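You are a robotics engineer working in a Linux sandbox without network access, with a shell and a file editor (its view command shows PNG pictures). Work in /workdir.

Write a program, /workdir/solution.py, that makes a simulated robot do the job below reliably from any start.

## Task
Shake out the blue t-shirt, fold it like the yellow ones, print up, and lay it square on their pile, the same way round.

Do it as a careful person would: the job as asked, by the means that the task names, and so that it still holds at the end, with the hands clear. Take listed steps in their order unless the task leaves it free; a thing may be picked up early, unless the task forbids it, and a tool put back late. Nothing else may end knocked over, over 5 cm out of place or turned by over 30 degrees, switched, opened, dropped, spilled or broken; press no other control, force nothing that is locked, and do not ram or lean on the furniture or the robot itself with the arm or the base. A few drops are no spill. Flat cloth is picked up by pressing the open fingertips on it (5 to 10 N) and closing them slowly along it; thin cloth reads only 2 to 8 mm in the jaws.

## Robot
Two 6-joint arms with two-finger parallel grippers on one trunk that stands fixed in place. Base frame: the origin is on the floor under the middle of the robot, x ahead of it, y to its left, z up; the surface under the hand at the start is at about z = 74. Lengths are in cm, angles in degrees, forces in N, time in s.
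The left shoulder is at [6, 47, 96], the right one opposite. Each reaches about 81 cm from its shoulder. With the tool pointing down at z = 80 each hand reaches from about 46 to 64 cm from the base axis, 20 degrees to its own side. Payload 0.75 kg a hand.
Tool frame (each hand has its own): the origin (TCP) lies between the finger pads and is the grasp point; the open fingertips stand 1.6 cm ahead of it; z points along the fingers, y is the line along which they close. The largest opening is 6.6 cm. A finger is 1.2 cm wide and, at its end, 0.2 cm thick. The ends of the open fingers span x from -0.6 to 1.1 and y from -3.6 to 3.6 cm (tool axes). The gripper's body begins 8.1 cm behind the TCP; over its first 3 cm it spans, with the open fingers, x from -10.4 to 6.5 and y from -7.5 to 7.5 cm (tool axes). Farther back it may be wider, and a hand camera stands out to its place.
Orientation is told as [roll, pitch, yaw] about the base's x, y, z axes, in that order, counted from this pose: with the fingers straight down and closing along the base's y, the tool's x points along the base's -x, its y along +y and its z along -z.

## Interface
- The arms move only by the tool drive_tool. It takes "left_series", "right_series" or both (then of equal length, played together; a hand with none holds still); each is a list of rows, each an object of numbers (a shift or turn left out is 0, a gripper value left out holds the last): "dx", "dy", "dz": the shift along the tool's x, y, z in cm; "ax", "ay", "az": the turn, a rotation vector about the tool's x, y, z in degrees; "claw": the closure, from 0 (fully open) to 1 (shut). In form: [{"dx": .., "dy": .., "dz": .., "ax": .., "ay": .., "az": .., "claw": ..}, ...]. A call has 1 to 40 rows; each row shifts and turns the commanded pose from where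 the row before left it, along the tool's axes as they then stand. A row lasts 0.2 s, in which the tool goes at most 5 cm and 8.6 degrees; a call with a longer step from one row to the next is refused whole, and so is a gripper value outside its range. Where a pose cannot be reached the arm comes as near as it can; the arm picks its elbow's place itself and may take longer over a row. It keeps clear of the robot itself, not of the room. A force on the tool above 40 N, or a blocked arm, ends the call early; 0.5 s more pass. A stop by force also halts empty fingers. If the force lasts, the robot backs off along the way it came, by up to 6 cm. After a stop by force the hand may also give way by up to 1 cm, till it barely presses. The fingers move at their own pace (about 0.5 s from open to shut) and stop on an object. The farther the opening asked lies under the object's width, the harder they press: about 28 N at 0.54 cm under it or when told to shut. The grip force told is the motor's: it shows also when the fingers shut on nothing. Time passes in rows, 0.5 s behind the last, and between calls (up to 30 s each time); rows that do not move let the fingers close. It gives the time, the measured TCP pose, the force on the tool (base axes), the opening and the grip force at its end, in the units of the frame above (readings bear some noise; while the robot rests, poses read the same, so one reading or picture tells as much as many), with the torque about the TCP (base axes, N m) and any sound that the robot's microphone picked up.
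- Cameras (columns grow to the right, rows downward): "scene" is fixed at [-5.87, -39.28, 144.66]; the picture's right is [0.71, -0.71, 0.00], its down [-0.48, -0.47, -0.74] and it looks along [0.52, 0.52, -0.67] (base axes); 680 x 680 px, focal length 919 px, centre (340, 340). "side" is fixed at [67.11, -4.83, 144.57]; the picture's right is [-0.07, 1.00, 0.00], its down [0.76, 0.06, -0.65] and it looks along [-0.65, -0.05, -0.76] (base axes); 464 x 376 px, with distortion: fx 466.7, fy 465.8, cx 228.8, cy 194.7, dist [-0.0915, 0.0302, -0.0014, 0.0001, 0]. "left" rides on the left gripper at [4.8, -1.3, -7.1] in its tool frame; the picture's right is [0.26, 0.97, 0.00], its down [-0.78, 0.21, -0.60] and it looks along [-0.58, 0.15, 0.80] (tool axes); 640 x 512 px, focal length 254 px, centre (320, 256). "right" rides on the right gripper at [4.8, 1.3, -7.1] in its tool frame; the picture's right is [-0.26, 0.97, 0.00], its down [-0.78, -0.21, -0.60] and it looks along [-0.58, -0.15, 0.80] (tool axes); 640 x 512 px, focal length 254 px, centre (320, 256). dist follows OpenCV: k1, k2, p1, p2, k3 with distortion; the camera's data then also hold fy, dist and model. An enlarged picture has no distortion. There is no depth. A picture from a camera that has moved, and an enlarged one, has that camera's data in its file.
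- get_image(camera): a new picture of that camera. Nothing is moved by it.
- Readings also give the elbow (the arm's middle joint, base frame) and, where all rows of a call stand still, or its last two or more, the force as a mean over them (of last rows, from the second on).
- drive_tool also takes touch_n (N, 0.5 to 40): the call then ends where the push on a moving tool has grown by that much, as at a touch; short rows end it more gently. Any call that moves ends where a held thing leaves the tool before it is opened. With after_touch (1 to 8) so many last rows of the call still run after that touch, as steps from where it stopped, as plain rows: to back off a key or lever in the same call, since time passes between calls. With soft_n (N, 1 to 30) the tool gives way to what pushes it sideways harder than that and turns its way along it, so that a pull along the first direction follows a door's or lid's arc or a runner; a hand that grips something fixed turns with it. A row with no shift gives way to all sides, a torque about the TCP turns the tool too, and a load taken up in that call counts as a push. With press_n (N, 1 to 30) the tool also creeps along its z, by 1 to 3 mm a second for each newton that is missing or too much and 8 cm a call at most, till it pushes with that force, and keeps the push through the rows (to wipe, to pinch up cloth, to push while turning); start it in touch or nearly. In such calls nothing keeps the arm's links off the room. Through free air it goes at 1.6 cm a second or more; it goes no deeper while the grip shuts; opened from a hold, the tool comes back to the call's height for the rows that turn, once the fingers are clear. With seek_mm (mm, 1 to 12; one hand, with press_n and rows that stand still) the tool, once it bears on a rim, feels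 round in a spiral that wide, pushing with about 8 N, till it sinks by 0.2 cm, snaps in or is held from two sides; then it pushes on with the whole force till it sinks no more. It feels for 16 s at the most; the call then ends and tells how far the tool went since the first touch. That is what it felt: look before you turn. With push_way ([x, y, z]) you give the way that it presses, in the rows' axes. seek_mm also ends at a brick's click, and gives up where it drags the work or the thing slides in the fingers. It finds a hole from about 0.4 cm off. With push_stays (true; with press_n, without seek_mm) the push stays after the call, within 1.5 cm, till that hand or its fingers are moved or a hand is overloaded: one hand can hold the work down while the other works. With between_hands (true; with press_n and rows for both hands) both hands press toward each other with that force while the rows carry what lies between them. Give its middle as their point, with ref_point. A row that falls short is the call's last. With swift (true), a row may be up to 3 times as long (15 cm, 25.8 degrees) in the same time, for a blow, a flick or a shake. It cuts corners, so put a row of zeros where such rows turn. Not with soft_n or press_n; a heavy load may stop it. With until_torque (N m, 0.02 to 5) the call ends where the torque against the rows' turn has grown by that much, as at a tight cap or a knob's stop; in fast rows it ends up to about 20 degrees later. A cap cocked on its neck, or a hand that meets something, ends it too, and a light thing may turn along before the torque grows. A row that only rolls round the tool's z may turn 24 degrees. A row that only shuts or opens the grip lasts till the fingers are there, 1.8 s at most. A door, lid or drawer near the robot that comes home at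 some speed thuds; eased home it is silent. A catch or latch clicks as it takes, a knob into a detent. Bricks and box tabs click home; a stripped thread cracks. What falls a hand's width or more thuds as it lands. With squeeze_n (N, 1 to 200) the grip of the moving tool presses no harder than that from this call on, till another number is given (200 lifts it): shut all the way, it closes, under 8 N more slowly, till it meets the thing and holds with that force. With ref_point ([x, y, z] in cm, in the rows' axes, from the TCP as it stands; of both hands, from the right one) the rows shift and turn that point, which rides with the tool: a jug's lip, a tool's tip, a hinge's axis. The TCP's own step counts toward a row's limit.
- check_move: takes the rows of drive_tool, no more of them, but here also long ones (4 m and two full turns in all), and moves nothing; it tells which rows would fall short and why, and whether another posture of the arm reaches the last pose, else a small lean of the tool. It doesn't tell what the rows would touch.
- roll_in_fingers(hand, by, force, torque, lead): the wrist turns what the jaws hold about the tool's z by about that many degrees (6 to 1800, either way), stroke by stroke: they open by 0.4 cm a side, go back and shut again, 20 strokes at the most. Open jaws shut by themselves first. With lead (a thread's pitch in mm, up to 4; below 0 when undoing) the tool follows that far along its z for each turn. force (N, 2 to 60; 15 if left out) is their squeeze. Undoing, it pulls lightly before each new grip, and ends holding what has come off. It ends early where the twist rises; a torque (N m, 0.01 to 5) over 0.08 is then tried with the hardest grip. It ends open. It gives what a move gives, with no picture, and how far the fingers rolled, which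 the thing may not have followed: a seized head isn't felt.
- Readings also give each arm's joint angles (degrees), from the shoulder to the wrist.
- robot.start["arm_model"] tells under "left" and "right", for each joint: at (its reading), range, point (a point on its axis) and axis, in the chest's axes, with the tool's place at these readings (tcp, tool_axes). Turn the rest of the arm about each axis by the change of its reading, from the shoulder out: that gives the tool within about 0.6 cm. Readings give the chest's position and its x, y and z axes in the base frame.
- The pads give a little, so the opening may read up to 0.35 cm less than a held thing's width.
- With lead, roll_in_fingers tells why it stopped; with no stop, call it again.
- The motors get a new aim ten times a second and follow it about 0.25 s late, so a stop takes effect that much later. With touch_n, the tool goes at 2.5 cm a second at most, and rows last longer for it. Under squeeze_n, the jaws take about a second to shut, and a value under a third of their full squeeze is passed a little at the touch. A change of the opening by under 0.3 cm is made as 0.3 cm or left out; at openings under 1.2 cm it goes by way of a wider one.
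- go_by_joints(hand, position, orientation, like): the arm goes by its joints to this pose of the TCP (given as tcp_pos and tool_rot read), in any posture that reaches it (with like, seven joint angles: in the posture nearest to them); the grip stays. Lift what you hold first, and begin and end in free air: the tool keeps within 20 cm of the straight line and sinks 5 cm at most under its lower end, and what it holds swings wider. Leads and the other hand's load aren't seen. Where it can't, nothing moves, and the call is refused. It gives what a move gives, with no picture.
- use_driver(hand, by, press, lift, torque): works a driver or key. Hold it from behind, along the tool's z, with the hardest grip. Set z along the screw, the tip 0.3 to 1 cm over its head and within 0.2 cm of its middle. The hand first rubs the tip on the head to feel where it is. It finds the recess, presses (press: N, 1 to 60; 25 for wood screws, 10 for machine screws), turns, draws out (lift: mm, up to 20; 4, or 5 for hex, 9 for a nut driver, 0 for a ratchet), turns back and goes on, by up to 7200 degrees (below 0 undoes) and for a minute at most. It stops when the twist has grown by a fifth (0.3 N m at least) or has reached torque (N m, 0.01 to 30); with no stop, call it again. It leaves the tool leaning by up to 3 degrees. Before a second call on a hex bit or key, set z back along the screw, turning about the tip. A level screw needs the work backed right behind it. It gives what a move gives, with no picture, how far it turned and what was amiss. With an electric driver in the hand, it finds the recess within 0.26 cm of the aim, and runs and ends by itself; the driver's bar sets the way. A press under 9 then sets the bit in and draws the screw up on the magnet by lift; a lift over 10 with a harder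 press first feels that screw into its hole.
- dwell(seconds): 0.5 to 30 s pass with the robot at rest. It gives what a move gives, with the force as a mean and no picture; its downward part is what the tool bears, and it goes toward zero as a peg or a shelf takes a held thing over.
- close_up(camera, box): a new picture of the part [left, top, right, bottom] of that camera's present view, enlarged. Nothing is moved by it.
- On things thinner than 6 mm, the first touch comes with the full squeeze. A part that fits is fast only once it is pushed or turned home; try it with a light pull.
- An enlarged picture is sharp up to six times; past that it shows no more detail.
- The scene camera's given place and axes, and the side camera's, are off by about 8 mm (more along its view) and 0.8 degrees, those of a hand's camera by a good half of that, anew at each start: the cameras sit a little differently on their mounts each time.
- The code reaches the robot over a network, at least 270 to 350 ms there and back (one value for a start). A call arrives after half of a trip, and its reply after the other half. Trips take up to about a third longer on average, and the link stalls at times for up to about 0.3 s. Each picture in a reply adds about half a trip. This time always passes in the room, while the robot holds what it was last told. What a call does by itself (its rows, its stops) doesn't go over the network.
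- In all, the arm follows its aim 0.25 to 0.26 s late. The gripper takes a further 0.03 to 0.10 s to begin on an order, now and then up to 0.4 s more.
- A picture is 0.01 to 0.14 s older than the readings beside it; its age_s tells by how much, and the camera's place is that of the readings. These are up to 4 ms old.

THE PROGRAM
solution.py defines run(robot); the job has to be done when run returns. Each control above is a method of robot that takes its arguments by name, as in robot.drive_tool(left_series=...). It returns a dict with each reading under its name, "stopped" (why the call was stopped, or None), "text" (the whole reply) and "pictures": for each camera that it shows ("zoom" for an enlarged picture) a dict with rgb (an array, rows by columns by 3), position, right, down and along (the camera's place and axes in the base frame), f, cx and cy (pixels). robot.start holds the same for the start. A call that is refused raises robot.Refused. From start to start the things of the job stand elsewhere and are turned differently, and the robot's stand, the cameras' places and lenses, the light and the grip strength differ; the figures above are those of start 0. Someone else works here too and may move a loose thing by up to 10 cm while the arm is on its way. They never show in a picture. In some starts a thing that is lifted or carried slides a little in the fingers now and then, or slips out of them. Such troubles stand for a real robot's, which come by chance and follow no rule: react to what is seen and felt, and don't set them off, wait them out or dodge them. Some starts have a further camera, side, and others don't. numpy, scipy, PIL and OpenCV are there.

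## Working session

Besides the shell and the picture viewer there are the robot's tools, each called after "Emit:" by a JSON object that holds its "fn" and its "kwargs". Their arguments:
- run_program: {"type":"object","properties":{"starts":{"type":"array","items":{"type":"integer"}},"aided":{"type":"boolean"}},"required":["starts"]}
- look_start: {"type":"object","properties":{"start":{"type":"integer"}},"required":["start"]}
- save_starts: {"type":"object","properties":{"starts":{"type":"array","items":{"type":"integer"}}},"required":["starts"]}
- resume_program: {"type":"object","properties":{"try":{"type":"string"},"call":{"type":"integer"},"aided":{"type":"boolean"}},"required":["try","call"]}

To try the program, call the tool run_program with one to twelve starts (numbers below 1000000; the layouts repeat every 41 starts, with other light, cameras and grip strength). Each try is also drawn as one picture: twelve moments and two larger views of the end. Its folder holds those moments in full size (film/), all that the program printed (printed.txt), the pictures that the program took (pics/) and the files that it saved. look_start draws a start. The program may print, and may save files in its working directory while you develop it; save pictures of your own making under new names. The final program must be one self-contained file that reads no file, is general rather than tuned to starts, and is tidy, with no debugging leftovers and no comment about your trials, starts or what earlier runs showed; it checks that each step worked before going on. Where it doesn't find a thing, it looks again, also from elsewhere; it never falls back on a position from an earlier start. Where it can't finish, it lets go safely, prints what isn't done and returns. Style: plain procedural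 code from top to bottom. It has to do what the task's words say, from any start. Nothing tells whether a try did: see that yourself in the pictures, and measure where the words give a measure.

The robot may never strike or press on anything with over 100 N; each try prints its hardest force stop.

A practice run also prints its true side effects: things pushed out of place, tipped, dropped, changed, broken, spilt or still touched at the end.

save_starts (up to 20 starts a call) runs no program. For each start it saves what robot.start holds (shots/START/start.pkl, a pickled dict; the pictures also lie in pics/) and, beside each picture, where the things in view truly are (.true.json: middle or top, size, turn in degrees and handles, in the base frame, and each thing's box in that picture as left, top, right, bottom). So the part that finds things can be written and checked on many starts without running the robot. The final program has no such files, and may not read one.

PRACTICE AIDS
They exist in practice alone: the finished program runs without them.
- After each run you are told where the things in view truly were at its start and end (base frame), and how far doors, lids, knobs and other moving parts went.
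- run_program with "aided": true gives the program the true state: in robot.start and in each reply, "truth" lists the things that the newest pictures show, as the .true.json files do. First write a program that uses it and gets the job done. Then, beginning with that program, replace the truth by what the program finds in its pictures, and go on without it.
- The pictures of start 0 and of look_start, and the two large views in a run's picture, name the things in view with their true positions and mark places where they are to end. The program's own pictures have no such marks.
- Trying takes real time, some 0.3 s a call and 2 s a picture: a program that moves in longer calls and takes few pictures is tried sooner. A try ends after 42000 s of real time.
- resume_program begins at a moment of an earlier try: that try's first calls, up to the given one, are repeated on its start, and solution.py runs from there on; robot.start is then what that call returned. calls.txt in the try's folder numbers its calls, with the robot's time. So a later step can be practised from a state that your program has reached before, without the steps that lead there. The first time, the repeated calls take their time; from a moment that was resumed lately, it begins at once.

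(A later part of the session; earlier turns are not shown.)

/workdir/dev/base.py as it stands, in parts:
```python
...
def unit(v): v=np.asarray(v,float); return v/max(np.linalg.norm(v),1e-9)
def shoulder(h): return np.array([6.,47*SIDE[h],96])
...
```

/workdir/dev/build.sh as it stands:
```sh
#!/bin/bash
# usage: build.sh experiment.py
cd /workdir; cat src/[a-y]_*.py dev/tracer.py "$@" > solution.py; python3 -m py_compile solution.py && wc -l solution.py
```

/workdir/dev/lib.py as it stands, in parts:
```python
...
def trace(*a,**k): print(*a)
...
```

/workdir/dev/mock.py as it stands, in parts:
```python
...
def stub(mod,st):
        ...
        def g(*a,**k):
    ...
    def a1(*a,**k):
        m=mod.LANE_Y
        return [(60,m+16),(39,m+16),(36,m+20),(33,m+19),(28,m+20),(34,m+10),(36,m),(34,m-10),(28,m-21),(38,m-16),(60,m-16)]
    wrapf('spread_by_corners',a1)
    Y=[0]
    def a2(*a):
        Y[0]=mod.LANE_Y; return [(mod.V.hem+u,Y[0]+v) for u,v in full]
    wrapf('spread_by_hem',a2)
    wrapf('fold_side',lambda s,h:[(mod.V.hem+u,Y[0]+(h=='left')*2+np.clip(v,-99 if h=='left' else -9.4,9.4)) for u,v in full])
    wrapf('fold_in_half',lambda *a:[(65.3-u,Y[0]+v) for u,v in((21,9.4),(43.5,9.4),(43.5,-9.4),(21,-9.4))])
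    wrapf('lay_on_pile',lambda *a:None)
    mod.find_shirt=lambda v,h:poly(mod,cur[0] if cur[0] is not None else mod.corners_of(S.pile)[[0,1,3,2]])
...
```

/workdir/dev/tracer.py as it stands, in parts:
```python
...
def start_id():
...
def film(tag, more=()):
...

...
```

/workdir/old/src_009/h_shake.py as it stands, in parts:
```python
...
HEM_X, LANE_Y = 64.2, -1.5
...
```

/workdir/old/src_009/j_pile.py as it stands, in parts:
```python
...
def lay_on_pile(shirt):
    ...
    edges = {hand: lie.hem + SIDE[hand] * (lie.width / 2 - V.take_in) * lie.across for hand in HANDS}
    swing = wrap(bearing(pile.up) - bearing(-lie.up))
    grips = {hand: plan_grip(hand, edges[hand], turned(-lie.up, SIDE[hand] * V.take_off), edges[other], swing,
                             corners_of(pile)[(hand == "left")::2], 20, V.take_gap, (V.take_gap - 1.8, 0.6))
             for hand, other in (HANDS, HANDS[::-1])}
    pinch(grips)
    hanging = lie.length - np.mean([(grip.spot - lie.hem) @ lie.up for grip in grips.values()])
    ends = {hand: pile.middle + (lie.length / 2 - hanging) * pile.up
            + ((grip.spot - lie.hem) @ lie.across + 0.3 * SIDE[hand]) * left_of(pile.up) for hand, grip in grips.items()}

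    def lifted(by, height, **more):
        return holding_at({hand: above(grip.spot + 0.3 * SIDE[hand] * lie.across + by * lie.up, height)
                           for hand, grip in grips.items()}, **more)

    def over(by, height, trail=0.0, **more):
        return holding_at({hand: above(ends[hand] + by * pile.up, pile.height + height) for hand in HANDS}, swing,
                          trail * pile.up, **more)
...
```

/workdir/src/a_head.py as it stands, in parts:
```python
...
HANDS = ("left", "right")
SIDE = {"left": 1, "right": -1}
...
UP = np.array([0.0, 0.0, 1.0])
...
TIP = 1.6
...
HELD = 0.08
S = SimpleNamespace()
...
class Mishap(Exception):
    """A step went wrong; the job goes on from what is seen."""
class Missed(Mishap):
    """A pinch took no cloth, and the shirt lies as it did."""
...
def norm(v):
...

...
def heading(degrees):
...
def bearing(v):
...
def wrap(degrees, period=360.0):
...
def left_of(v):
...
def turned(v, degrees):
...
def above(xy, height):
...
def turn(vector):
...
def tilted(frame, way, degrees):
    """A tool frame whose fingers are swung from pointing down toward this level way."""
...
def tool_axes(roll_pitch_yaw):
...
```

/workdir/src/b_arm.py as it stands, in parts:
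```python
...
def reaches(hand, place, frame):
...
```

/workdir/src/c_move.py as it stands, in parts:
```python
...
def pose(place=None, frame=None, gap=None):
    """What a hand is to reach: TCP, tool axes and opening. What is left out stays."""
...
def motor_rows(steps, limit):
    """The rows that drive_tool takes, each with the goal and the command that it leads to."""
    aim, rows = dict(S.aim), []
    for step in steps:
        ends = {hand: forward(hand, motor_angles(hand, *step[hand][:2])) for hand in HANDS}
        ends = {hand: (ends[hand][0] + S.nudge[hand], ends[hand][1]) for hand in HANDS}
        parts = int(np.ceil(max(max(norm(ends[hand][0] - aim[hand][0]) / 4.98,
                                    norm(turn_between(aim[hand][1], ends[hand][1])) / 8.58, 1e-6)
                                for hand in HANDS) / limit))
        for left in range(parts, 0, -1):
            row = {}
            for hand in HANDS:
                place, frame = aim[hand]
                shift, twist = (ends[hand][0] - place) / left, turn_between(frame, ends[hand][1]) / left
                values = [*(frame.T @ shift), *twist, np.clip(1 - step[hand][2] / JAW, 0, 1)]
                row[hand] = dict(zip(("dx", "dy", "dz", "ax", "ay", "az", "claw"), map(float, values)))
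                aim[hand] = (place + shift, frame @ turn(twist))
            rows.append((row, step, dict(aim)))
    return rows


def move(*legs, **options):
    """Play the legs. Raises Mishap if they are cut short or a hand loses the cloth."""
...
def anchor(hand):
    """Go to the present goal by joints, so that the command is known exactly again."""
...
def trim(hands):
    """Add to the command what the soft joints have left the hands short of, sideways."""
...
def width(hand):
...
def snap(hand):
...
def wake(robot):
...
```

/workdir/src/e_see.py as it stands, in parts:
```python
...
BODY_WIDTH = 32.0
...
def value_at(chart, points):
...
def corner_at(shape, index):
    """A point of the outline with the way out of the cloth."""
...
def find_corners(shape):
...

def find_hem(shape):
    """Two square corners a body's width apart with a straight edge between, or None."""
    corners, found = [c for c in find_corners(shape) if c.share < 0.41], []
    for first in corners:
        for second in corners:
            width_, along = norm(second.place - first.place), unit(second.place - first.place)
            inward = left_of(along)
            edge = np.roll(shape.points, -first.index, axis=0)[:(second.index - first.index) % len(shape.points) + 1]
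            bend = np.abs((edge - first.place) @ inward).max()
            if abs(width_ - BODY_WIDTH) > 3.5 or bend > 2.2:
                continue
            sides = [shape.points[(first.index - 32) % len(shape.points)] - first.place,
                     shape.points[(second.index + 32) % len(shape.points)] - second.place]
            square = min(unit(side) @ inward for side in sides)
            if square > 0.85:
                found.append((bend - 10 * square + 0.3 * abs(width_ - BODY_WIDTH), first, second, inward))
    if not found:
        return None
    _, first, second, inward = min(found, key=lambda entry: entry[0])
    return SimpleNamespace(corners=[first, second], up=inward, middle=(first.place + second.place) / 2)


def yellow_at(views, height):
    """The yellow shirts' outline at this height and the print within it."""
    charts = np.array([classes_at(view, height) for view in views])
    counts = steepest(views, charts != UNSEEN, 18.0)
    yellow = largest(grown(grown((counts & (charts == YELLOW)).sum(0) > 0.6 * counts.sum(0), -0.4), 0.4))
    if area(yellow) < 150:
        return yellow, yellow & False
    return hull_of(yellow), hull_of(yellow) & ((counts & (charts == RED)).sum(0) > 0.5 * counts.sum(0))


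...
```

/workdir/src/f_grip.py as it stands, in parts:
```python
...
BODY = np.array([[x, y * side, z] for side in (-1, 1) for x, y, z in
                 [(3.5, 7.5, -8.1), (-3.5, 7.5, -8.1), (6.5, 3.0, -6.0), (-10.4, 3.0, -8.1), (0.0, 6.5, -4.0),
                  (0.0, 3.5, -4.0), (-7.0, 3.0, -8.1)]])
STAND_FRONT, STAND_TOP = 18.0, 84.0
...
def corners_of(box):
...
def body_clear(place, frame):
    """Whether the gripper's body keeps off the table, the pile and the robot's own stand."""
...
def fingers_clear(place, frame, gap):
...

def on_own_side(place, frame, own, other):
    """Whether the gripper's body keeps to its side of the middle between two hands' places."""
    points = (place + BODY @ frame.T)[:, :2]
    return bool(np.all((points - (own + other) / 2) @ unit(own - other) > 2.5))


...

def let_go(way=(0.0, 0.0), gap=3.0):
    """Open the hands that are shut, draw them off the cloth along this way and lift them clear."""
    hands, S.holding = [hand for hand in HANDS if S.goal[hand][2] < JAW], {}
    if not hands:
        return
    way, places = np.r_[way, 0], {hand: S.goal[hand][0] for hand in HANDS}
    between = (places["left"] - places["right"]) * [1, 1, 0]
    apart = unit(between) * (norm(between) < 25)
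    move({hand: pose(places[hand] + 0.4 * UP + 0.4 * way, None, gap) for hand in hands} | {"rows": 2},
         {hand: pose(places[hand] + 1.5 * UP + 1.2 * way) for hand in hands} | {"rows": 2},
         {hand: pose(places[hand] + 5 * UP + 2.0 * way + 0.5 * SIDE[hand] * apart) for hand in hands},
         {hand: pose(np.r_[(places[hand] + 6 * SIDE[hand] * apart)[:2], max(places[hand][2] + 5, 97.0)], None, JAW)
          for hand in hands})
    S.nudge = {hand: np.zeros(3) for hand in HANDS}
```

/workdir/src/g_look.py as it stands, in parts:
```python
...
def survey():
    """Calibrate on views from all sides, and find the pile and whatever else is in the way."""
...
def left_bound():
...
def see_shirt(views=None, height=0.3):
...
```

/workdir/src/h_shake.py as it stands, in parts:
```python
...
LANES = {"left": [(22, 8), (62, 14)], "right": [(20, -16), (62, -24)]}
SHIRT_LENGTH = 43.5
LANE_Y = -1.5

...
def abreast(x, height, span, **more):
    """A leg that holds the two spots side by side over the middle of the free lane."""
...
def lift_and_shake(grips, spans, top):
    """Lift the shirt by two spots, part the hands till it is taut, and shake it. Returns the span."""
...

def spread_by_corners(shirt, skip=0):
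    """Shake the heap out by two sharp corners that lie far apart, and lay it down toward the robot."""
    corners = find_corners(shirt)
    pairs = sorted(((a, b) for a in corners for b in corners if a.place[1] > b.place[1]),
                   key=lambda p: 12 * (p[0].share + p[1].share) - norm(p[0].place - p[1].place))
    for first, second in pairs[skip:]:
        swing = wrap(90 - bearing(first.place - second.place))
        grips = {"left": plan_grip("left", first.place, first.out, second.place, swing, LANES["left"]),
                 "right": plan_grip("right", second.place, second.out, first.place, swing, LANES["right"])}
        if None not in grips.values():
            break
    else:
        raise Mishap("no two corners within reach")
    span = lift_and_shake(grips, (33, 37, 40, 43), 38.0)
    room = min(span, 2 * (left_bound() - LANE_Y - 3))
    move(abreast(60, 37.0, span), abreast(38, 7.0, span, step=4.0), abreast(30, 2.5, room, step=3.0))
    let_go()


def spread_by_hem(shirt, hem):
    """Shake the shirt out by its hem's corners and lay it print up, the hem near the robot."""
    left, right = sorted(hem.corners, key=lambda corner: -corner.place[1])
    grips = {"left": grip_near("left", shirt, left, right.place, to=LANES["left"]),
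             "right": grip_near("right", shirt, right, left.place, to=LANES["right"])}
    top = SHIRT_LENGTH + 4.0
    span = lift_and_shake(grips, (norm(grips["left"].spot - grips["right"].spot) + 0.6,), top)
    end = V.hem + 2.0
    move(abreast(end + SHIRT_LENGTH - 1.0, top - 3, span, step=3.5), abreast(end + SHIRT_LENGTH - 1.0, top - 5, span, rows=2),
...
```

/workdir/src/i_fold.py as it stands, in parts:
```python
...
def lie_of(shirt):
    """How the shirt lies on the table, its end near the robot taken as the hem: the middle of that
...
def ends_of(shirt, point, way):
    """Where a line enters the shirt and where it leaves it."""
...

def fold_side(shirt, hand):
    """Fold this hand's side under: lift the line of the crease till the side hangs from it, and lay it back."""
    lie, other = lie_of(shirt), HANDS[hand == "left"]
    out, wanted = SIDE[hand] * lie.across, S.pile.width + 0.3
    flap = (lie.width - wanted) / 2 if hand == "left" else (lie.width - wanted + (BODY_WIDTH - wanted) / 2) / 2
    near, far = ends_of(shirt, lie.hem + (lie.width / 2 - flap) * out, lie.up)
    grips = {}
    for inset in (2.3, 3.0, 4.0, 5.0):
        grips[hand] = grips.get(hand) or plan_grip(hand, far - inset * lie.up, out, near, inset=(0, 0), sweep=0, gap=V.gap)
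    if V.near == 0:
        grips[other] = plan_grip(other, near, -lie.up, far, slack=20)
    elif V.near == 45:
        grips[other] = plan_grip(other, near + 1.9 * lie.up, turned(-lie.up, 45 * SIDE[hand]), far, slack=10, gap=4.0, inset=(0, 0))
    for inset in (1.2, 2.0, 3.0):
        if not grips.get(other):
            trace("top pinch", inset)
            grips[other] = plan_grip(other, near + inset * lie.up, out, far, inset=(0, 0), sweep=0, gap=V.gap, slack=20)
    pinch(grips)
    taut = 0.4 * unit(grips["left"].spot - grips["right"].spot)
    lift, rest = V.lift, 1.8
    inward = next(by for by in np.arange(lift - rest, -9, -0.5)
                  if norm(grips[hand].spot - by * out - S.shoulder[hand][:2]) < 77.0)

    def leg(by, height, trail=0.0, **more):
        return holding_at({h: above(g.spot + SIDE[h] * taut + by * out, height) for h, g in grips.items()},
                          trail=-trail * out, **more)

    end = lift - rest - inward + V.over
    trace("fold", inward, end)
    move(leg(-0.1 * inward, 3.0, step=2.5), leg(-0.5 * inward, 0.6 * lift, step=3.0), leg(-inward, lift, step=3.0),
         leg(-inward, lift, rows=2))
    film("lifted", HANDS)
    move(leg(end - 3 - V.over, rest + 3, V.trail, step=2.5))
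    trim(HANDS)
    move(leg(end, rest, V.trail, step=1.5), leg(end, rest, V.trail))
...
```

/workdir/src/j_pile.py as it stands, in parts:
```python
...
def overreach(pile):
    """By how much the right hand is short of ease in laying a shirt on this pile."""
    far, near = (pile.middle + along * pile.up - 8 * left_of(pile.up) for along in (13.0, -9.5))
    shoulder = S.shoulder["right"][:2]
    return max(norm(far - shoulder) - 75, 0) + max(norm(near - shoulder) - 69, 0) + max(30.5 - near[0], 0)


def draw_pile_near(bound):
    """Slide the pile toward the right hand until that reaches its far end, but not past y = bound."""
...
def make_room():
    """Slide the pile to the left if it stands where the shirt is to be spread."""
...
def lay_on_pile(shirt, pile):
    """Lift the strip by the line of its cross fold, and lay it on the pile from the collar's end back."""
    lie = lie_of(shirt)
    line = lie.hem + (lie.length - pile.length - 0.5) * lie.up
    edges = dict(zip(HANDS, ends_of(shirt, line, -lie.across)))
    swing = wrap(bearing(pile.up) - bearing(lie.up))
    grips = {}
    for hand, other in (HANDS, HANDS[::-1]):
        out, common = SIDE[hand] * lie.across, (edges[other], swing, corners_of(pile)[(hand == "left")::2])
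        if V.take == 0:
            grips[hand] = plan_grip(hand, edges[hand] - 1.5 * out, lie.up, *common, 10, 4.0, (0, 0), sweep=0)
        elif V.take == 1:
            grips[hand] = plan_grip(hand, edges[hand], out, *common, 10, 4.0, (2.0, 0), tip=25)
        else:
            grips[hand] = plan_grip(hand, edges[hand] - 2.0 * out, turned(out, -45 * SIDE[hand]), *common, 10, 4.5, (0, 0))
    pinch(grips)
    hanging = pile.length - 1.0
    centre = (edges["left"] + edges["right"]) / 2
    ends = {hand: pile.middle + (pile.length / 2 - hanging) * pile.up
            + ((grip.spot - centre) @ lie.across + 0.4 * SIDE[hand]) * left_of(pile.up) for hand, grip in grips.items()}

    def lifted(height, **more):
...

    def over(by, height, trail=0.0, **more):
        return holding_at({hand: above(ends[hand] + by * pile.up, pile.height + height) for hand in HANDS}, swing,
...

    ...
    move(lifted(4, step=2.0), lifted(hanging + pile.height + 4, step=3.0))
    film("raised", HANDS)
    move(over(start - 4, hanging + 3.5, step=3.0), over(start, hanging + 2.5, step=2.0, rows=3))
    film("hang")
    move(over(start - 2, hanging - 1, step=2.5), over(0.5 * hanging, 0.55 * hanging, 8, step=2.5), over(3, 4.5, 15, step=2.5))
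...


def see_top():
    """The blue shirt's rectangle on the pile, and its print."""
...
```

View /workdir/runs/010_start10/film.png

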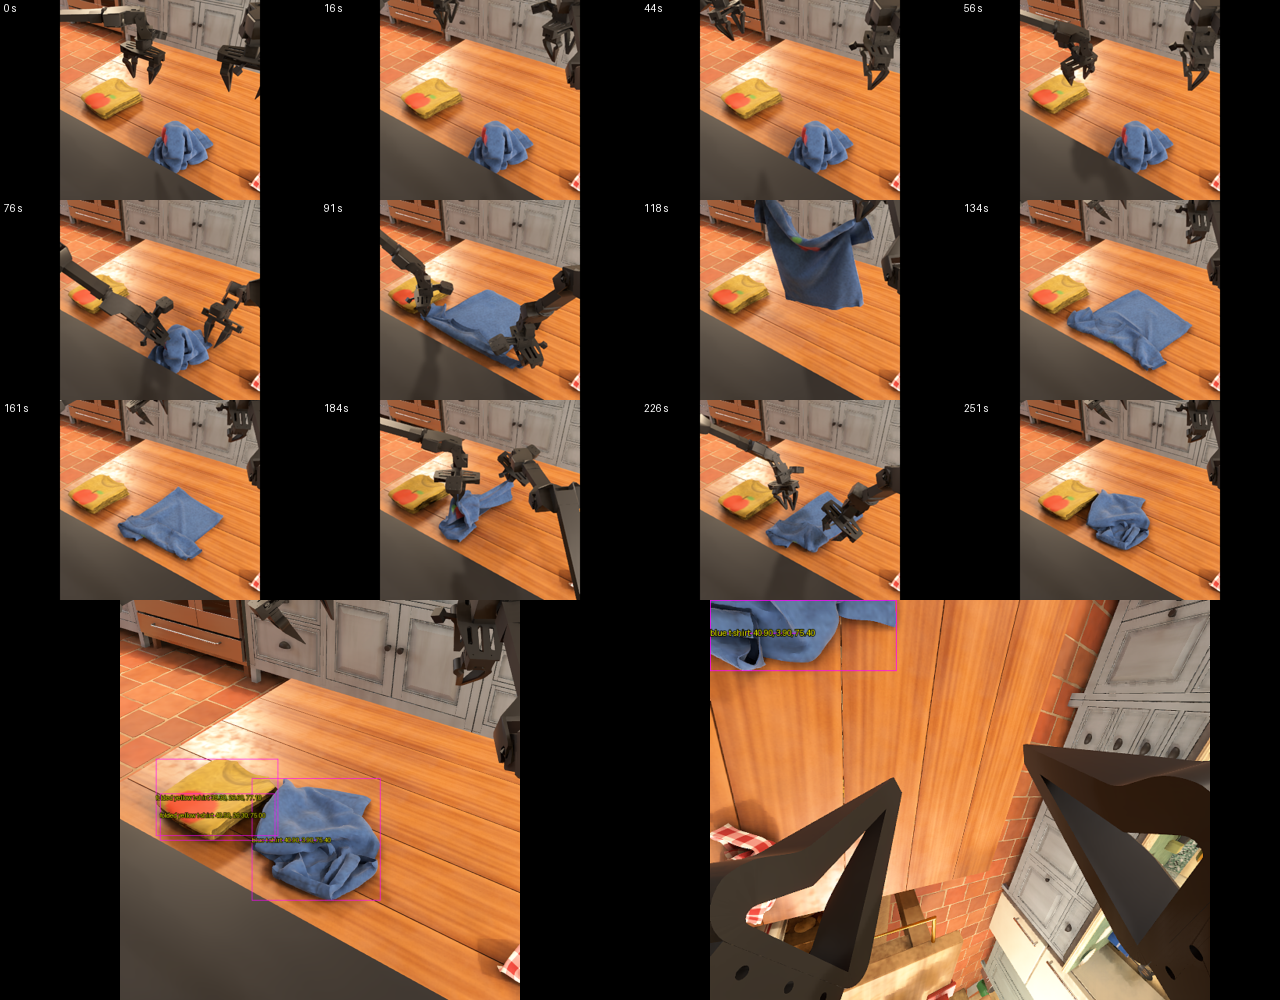

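```bash
cd /workdir/runs; for s in 0 13 22 2 4 36 11 17 25 27; do echo "$s $(grep -h variant 010_start$s/trace.txt | tr -d "'" | sed 's/variant//; s/hem: 26, //; s/, lift: 14.5//')"; grep -hE "^lie" 010_start$s/trace.txt | awk '{for(i=1;i<=NF;i++) if($i=="width") printf "   w %s len %s taper %s |", $(i+1),$(i+3),$(i+5)} END{print ""}'; done; cd ../dev;  python3 big.py a 13 4 '(24,72,-18,18)' 010_11:4 010_27:4 010_4:4 010_25:4 010_11:2 010_0:2 009_11:1 009_0:1 && echo ok
```

```text
0  {near: 0, trail: 0, over: 1, take: 0, gap: 3.5}
   w 31.50 len 43.54 taper -2.03 |   w 25.32 len 42.77 taper 2.22 |   w 21.59 len 42.81 taper -4.27 |
13  {near: 45, trail: 0, over: 1, take: 1, gap: 3.5}
   w 32.25 len 40.21 taper 2.28 |   w 23.84 len 40.35 taper 8.71 |   w 20.22 len 40.31 taper -0.36 |
22  {near: 0, trail: 20, over: 1, take: 1, gap: 4.5}
   w 31.95 len 40.08 taper 2.31 |   w 25.62 len 39.82 taper 4.41 |   w 20.07 len 39.23 taper -1.25 |
2  {near: 45, trail: 20, over: 1, take: 0, gap: 3.5}
   w 31.69 len 39.90 taper 1.39 |   w 25.25 len 40.10 taper 5.12 |   w 21.09 len 39.65 taper -3.81 |
4  {near: 90, trail: 20, over: 1, take: 1, gap: 3.5}
   w 32.22 len 40.41 taper 2.27 |   w 25.47 len 40.50 taper 4.69 |   w 19.41 len 39.95 taper 2.24 |
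36  {near: 0, trail: 0, over: 3, take: 0, gap: 4.5}
   w 32.25 len 40.24 taper 2.85 |   w 25.97 len 40.37 taper 1.55 |   w 22.07 len 39.59 taper -1.28 |
11  {near: 90, trail: 0, over: 3, take: 0, gap: 3.5}
   w 32.04 len 40.27 taper 1.46 |   w 25.31 len 40.55 taper 4.74 |   w 21.16 len 40.67 taper -0.25 |
17  {near: 0, trail: 20, over: 3, take: 1, gap: 3.5}
   w 32.11 len 40.46 taper 0.98 |   w 23.64 len 39.89 taper 7.38 |   w 20.47 len 40.35 taper -17.96 |
25  {near: 45, trail: 20, over: 3, take: 0, gap: 4.5}
   w 32.23 len 40.25 taper 2.48 |   w 26.45 len 39.91 taper 3.38 |   w 22.45 len 39.47 taper -3.59 |
27  {near: 90, trail: 20, over: 3, take: 1, gap: 4.5}
   w 31.70 len 40.42 taper 3.06 |   w 24.31 len 40.69 taper 3.12 |   w 21.80 len 40.17 taper -0.86 |
ok
```

View /workdir/v/a.jpg

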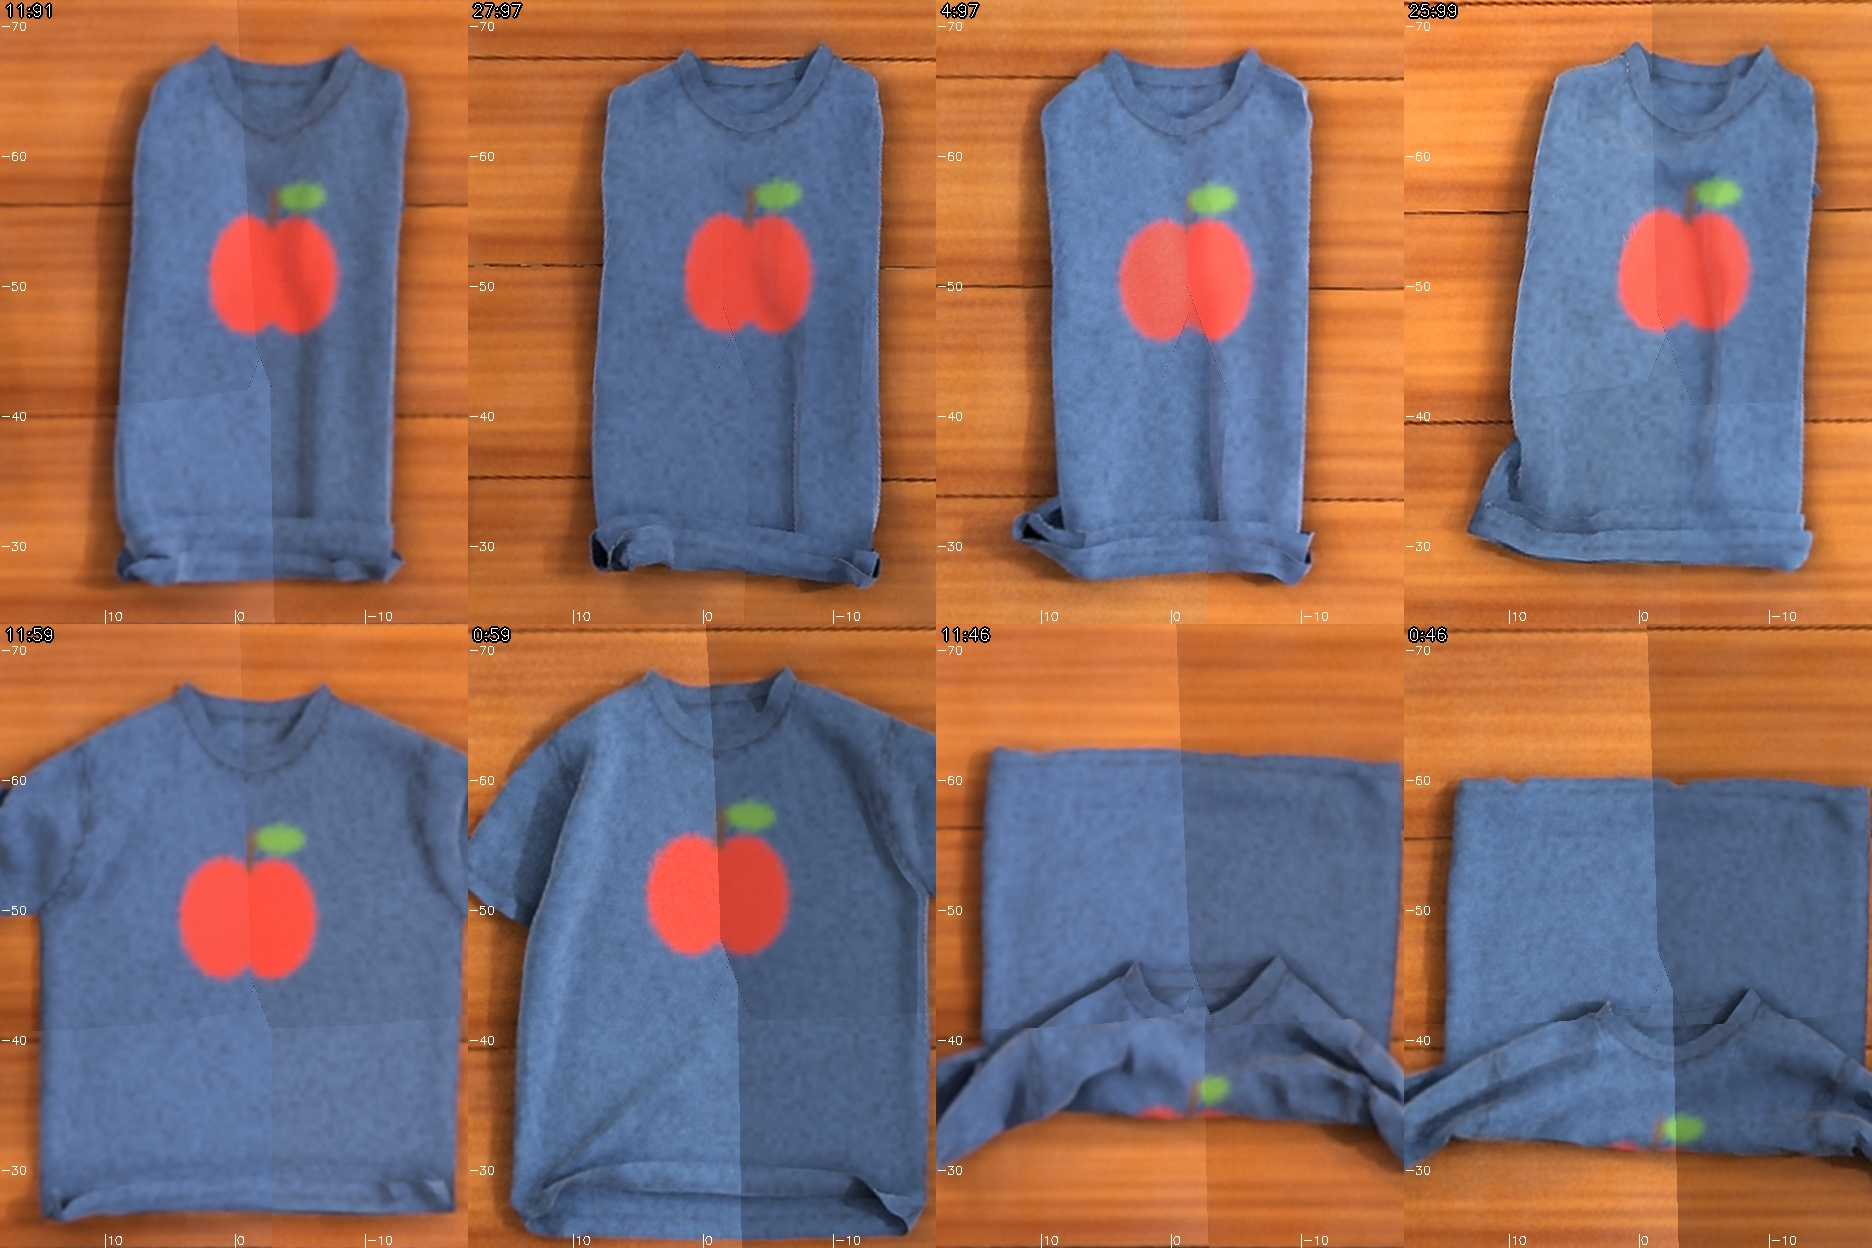

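```bash
cd /workdir; python3 - <<'E'
f=open('src/f_grip.py').read()
a=f.index('def on_own_side'); b=f.index('def let_go')
f=f[:a]+'''def grips_on(hand, spot, way, slack, gap, swing, to):
    """The grips on this spot that close about along `way` with both fingertips level, and that
    leave the wrist free to turn by `swing` on its way `to` further places."""
    outward, grips = [bearing(np.subtract(place, S.shoulder[hand][:2])) for place in (spot, *to)], []
    for off in range(-slack, slack + 1, 10):
        for yaw in (bearing(way) + off - 90, bearing(way) + off + 90):
            roll = wrap(yaw - outward[0])
            strain = max([abs(roll)] + [abs(roll + swing + outward[0] - later) for later in outward[1:]])
            for lean in range(-42, 43, 3) if strain < 146 else ():
                frame = tool_axes([0, lean, yaw])
                place = above(spot, 0.0) - TIP * frame[:, 2]
                if (body_clear(place, frame) and fingers_clear(place, frame, gap) and reaches(hand, place, frame)
                        and reaches(hand, place + 6 * UP, frame)):
                    grips.append(SimpleNamespace(spot=spot, way=turned(way, off), yaw=yaw, frame=frame, gap=gap, lean=lean,
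                                                 cost=abs(lean) + 0.6 * abs(off) + 0.1 * strain))
    return grips


def plan_grips(wishes, slack, gap=3.5, swing=0.0, to=None):
    """The easiest grips for both hands that keep them apart, or None. Each hand's wishes are
    spots with a way to close along, the best first."""
    options = [next(filter(None, (grips_on(hand, spot, way, slack, gap, swing, to[hand] if to else ())
                                  for spot, way in wishes[hand])), None) for hand in HANDS]
    if None in options:
        return None
    between = np.r_[options[0][0].spot - options[1][0].spot, 0]
    bulges = [[(-side * (BODY - [0, 0, TIP]) @ grip.frame.T @ unit(between)).max() for grip in grips]
              for side, grips in zip((1, -1), options)]
    costs = np.add.outer(*[[grip.cost for grip in grips] for grips in options])
    costs[np.add.outer(*bulges) > norm(between) - 3.5] = np.inf
    best = np.unravel_index(costs.argmin(), costs.shape)
    return {hand: grips[index] for hand, grips, index in zip(HANDS, options, best)} if costs[best] < np.inf else None


def corner_wishes(shirt, corner):
    """Spots for a pinch on a corner of the shirt or a little way along its edges."""
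    near = [corner_at(shirt, (corner.index + step) % len(shirt.points)) for step in (0, -6, 6, -12, 12)]
    return [(point.place - 1.0 * point.out, point.out) for point in near]


def tips_at(hand, place, frame, gap=None, strict=True):
    """The pose that has the middle between the fingertips at this place, leaning if it must."""
    for lean in sorted(np.arange(-30, 100.0, 1.5), key=abs):
        leaned = tilted(frame, place - S.shoulder[hand], lean)
        if reaches(hand, place - TIP * leaned[:, 2], leaned):
            return pose(place - TIP * leaned[:, 2], leaned, gap)
    if strict:
        raise Mishap("the %s hand cannot reach %s" % (hand, place.round()))
    return None


def holding_at(places, swing=0.0, trail=(0.0, 0.0), **more):
    """A leg that takes the held spots to these places, the hands turned by `swing` since the grip.
    Hands that are near each other keep their lean; their fingers trail by the vector `trail`, in degrees."""
    leg, near = {}, norm(np.subtract(places["left"], places["right"])) < 25
    for hand, grip in S.holding.items():
        frame = turn(swing * UP) @ (grip.frame if near else tool_axes([0, 0, grip.yaw]))
        for rise in np.arange(0, 4.1, 0.5):
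            leg[hand] = tips_at(hand, places[hand] + rise * UP, tilted(frame, trail, norm(trail)), strict=rise == 4)
            if leg[hand] and body_clear(*leg[hand][:2]):
                break
    return {**leg, **more}


def pinch(grips, press=0.5):
    """Press the open fingertips on the cloth and close them slowly."""
    if grips is None:
        raise Mishap("no grip within reach")
    between = grips["left"].spot - grips["right"].spot

    def leg(height, share=1.0, apart=0.0, **more):
        poses = {hand: tips_at(hand, above(grip.spot + SIDE[hand] * apart * unit(between), height), grip.frame,
                               grip.gap * share) for hand, grip in grips.items()}
        return {**poses, **more}

    trace("pinch", [(g.spot.round(1), round(g.yaw), g.lean) for g in grips.values()])
    move(leg(18.0, apart=max(0.0, 30 - norm(between)) / 2), leg(10.0))
    hover = [snap(hand) for hand in HANDS]
    move(leg(3.5))
    trim(HANDS)
    move(leg(0.7), leg(-press), leg(-press))
    move(leg(-press, 0.0, rows=4))
    S.holding = {hand: grip for hand, grip in grips.items() if width(hand) > HELD}
    if len(S.holding) < len(grips):
        raise Missed("the pinch missed")


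'''+f[b:]
f=f.replace("(0.0, 3.5, -4.0), (-7.0, 3.0, -8.1)]])","(0.0, 3.5, -4.0), (-7.0, 3.0, -8.1), (4.0, 4.0, -22.0), (-4.0, 4.0, -22.0)]])")
open('src/f_grip.py','w').write(f)

c=open('src/c_move.py').read()
c=c.replace('map(float, values)))','np.round(values, 5).tolist()))')
open('src/c_move.py','w').write(c)

e=open('src/e_see.py').read()
a=e.index('def find_hem'); b=e.index('def yellow_at')
e=e[:a]+'''def find_hem(shape):
    """The end of the shirt that best fits the lower part of a flat body: its two corners, the way
    to the collar, and the area by which it misses that shape."""
    steps, fits = np.arange(-45, 45, 0.5), []
    for angle in range(0, 360, 2):
        up = heading(angle)
        places = shape.middle + steps[:, None, None] * up + steps[None, :, None] * left_of(up)
        cloth = value_at(shape.mask, places) / 4
        inside = cv2.boxFilter(cloth, -1, (64, 36), anchor=(32, 0), normalize=False, borderType=cv2.BORDER_CONSTANT)
        round_ = cv2.boxFilter(cloth, -1, (80, 44), anchor=(40, 8), normalize=False, borderType=cv2.BORDER_CONSTANT)
        misfit = 32 * 18 - 2 * inside + round_
        fits.append((float(misfit.min()), angle, *(places.reshape(-1, 2)[misfit.argmin()] - 0.25 * (up + left_of(up)))))
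    misfit, angle, *middle = min(fits)
    up, corners = heading(angle), []
    for out in (left_of(up), -left_of(up)):
        near = np.linalg.norm(shape.points - middle - out * BODY_WIDTH / 2, axis=1) < 8.0
        corners.append(corner_at(shape, int((shape.points @ unit(out - up) - 6.0 * shape.shares + 99 * near).argmax())))
    trace("hem", misfit, angle, np.array(middle))
    return SimpleNamespace(corners=corners, up=up, middle=np.array(middle), misfit=misfit)


'''+e[b:]
open('src/e_see.py','w').write(e)

h=open('src/h_shake.py').read()
h=h.replace('LANE_Y = -1.5','LANE_Y, HEM_X = -1.0, 26.4')
a=h.index('def spread_by_corners')
h=h[:a]+'''def spread_by_corners(shirt, skip=0):
    """Shake the heap out by two sharp corners that lie far apart, and lay it down away from the robot."""
    corners = find_corners(shirt)
    pairs = sorted(((a, b) for a in corners for b in corners if a.place[1] > b.place[1]),
                   key=lambda p: 12 * (p[0].share + p[1].share) - norm(p[0].place - p[1].place))
    plans = (plan_grips({"left": corner_wishes(shirt, left)[:1], "right": corner_wishes(shirt, right)[:1]}, 30,
                        swing=wrap(90 - bearing(left.place - right.place)), to=LANES) for left, right in pairs[skip:])
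    span = lift_and_shake(next(filter(None, plans), None), (33, 37, 40, 43), 38.0)
    room = min(span, 2 * (left_bound() - LANE_Y - 3))
    move(abreast(32, 37.0, span, step=3.0), abreast(54, 8.0, room, step=4.0), abreast(62, 2.5, room, step=3.0))
    let_go()


def spread_by_hem(shirt, hem):
    """Shake the shirt out by its hem's corners and lay it down toward the robot."""
    left, right = sorted(hem.corners, key=lambda corner: -corner.place[1])
    grips = plan_grips({"left": corner_wishes(shirt, left), "right": corner_wishes(shirt, right)}, 40,
                       swing=wrap(90 - bearing(left.place - right.place)), to=LANES)
    inner = [grip.spot - grip.way * grip.gap / 2 for grip in (grips or {}).values()]
    top, far = SHIRT_LENGTH + 4.0, HEM_X + SHIRT_LENGTH
    span = lift_and_shake(grips, grips and (norm(inner[0] - inner[1]) + 0.6,), top)
    move(abreast(far, top - 3, span, step=3.5), abreast(far, top - 5, span, rows=2),
         abreast(HEM_X + 1.5, 3.0, span, trail=(-12, 0), step=3.5), abreast(HEM_X, 1.6, span, trail=(-12, 0)))
    let_go((-0.3, 0.0))


'''
open('src/h_shake.py','w').write(h)

f=open('src/i_fold.py').read()
a=f.index('def fold_side')
f=f[:a]+'''def fold_side(shirt, hand):
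    """Fold this hand's side under: lift the line of the crease till the side hangs from it, and lay it back."""
    lie, other = lie_of(shirt), HANDS[hand == "left"]
    out, first = SIDE[hand] * lie.across, hand == "left"
    flap = (BODY_WIDTH - V.width) / 2 + V.extra * first
    near, far = ends_of(shirt, lie.hem + (lie.width / 2 - flap) * out, lie.up)
    grips = plan_grips({hand: [(far - inset * lie.up, out) for inset in (2.3, 3.0, 4.0, 5.0)],
                        other: [(near + inset * lie.up, out) for inset in (1.5, 2.2, 3.0, 4.0)]}, 20, V.gap)
    pinch(grips)
    taut = 0.4 * unit(grips["left"].spot - grips["right"].spot)
    lift, rest = 15.0, 1.8
    inward = next(by for by in np.arange(lift - rest, -9, -0.5)
                  if norm(grips[hand].spot - by * out - S.shoulder[hand][:2]) < 78.3)

    def leg(by, height, **more):
        return holding_at({h: above(g.spot + SIDE[h] * taut + by * out, height) for h, g in grips.items()}, **more)

    end = lift - rest - inward + (1.5 if first else V.over)
    trace("fold", inward, end)
    move(leg(-0.15 * inward, 3.0, step=2.5), leg(-0.6 * inward, 0.6 * lift, step=3.0), leg(-inward, lift, step=3.0),
         leg(-inward, lift, rows=2), leg(end - 5.5, rest + 3, step=2.5))
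    trim(HANDS)
    move(leg(end, rest, step=1.5), leg(end, rest))
    let_go(out)


'''
open('src/i_fold.py','w').write(f)

j=open('src/j_pile.py').read()
a=j.index('    grips = {}\n'); b=j.index('    hanging = pile.length')
j=j[:a]+'''    grips = plan_grips({hand: [(edges[hand] - SIDE[hand] * V.inset * lie.across, lie.up)] for hand in HANDS}, 10, V.take_gap, swing,
                       {hand: corners_of(pile)[(hand == "left")::2] for hand in HANDS})
    pinch(grips)
'''+j[b:]
j=j.replace('0.4 * SIDE[hand]','0.3 * SIDE[hand]').replace('    film("raised", HANDS)\n    move(over(start - 4','    move(over(start - 4').replace('film("hang")','film("hang", HANDS)')
j=j.replace('pile.middle + along * pile.up - 8 * left_of(pile.up)','pile.middle + along * pile.up - 6 * left_of(pile.up)')
open('src/j_pile.py','w').write(j)

m=open('dev/mock.py').read()
m=m.replace("return [(60,m+16),(39,m+16),(36,m+20),(33,m+19),(28,m+20),(34,m+10),(36,m),(34,m-10),(28,m-21),(38,m-16),(60,m-16)]","return [(92-x,y) for x,y in [(60,m+16),(39,m+16),(36,m+20),(33,m+19),(28,m+20),(34,m+10),(36,m),(34,m-10),(28,m-21),(38,m-16),(60,m-16)]]")
m=m.replace("mod.V.hem+u","24.5+u").replace("(h=='left')*2+np.clip(v,-99 if h=='left' else -9.4,9.4)","(h=='left')*2+np.clip(v,-99 if h=='left' else -8.7,7.7 if h=='left' else 8.7)")
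open('dev/mock.py','w').write(m)
E
cat > dev/e8.py <<'E'
V=SimpleNamespace()
STARTS=[0,13,18,22, 2,4,36,10,11,17,25,27]
def recover():
    let_go()
    for h in HANDS:
        if S.adrift[h]:
            move({h:pose(S.goal[h][0]+6*UP*(S.goal[h][0][2]<100))}); anchor(h)
def twice(step,height=0.3,views=None):
    for n in range(3):
        try: return step(see_shirt(views if n==0 else None,height))
        except Missed as e:
            trace('MISHAP',e); recover()
    raise Mishap('missed thrice')
def last(s):
    if not hasattr(V,'drawn'): V.drawn=1; draw_pile_near(s.points[:,1].max()+3.5)
    lay_on_pile(s,S.pile)
def run(robot):
    wake(robot); k=STARTS.index(start_id()) if start_id() in STARTS else start_id()%12
    V.inset=[1.5,2.5,3.5,4.3][k%4]; V.width=[17.5,16.3,18.3][k//4]; V.extra=1.0; V.over=[0.5,-1][k//2%2]; V.gap=[3.5,4.2][k%2]; V.take_gap=[4,5,3.5][k%3]
    trace('variant',vars(V))
    try:
        views=survey(); make_room()
        twice(spread_by_corners,views=views)
        twice(lambda s: spread_by_hem(s,find_hem(s)))
        twice(lambda s: fold_side(s,'left'))
        twice(lambda s: fold_side(s,'right'))
        twice(last,0.6)
        top=see_top(); 'mock' in os.getcwd() or print('top',((top.middle-S.pile.middle)@np.array([S.pile.up,left_of(S.pile.up)]).T).round(1),round(top.length,1),round(top.width,1))
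    except Exception as e:
        import traceback; trace('STOP',traceback.format_exc()); print('stop:',str(e)[:60])
        try: recover(); see_shirt()
        except Exception: pass
E
bash dev/build.sh dev/e8.py; cd dev; time python3 mock.py 0 13 18 22 2 4 36 10 11 17 25 27; grep -E "^(pinch|fold|MISHAP|hem|reach|lay)" /tmp/mock_start{13,22}/trace.txt | cut -c10-220
```

```text
1141 solution.py
   0 211 ('TOUCH', 'let_go', 'right') ('TOUCH', 'let_go', 'left')
   13 212 ('TOUCH', 'let_go', 'right') ('TOUCH', 'let_go', 'left')
   18 212 ('TOUCH', 'let_go', 'right')
stop: no grip within reach
   22 188 ('TOUCH', 'let_go', 'right')
   2 227 ('TOUCH', 'let_go', 'right')
   4 229 ('TOUCH', 'let_go', 'right')
   36 234 ('TOUCH', 'let_go', 'right')
stop: no grip within reach
   10 198 ('TOUCH', 'let_go', 'right')
   11 210 ('TOUCH', 'let_go', 'right') ('TOUCH', 'let_go', 'left')
   17 226 ('TOUCH', 'let_go', 'right') ('TOUCH', 'let_go', 'left')
   25 228 ('TOUCH', 'let_go', 'right')
stop: no grip within reach
   27 195 ('TOUCH', 'let_go', 'right')
_start13/trace.txt:pinch [(array([33.8,  4.6]), 4, 0), (array([ 40.1, -17.7]), -18, 0)]
_start13/trace.txt:hem 3.22 0 [32.09 -1.02]
_start13/trace.txt:pinch [(array([32.8, 14.2]), 226, 0), (array([ 32.8, -16.2]), -45, 0)]
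_start13/trace.txt:pinch [(array([63.7,  6.9]), -20, -36), (array([25.9,  7. ]), 0, 0)]
_start13/trace.txt:fold 12.70 2.00
_start13/trace.txt:pinch [(array([25.9, -8. ]), 0, 0), (array([63.1, -7.9]), 10, -36)]
_start13/trace.txt:fold 13.20 0.50
_start13/trace.txt:reach 2.58 11.10
_start13/trace.txt:pinch [(array([44.8,  5.1]), 90, 0), (array([44.8, -7.1]), 90, -39)]
_start13/trace.txt:lay 21.60 24.10 -0.83
_start22/trace.txt:pinch [(array([33.1,  3. ]), 26, 0), (array([ 48.4, -14.7]), 9, 0)]
_start22/trace.txt:hem 3.22 0 [32.09 -1.02]
_start22/trace.txt:pinch [(array([32.8, 14.2]), 226, 0), (array([ 32.8, -16.2]), -45, 0)]
_start22/trace.txt:pinch [(array([63.7,  6.9]), -20, -36), (array([25.9,  7. ]), 0, 0)]
_start22/trace.txt:fold 12.70 2.00
_start22/trace.txt:pinch [(array([25.9, -8. ]), 0, 0), (array([63.1, -7.9]), 10, -36)]
_start22/trace.txt:fold 13.20 -1.00
_start22/trace.txt:reach 3.47 11.49
real	1m6.114s
user	1m5.277s
sys	0m0.812s
```

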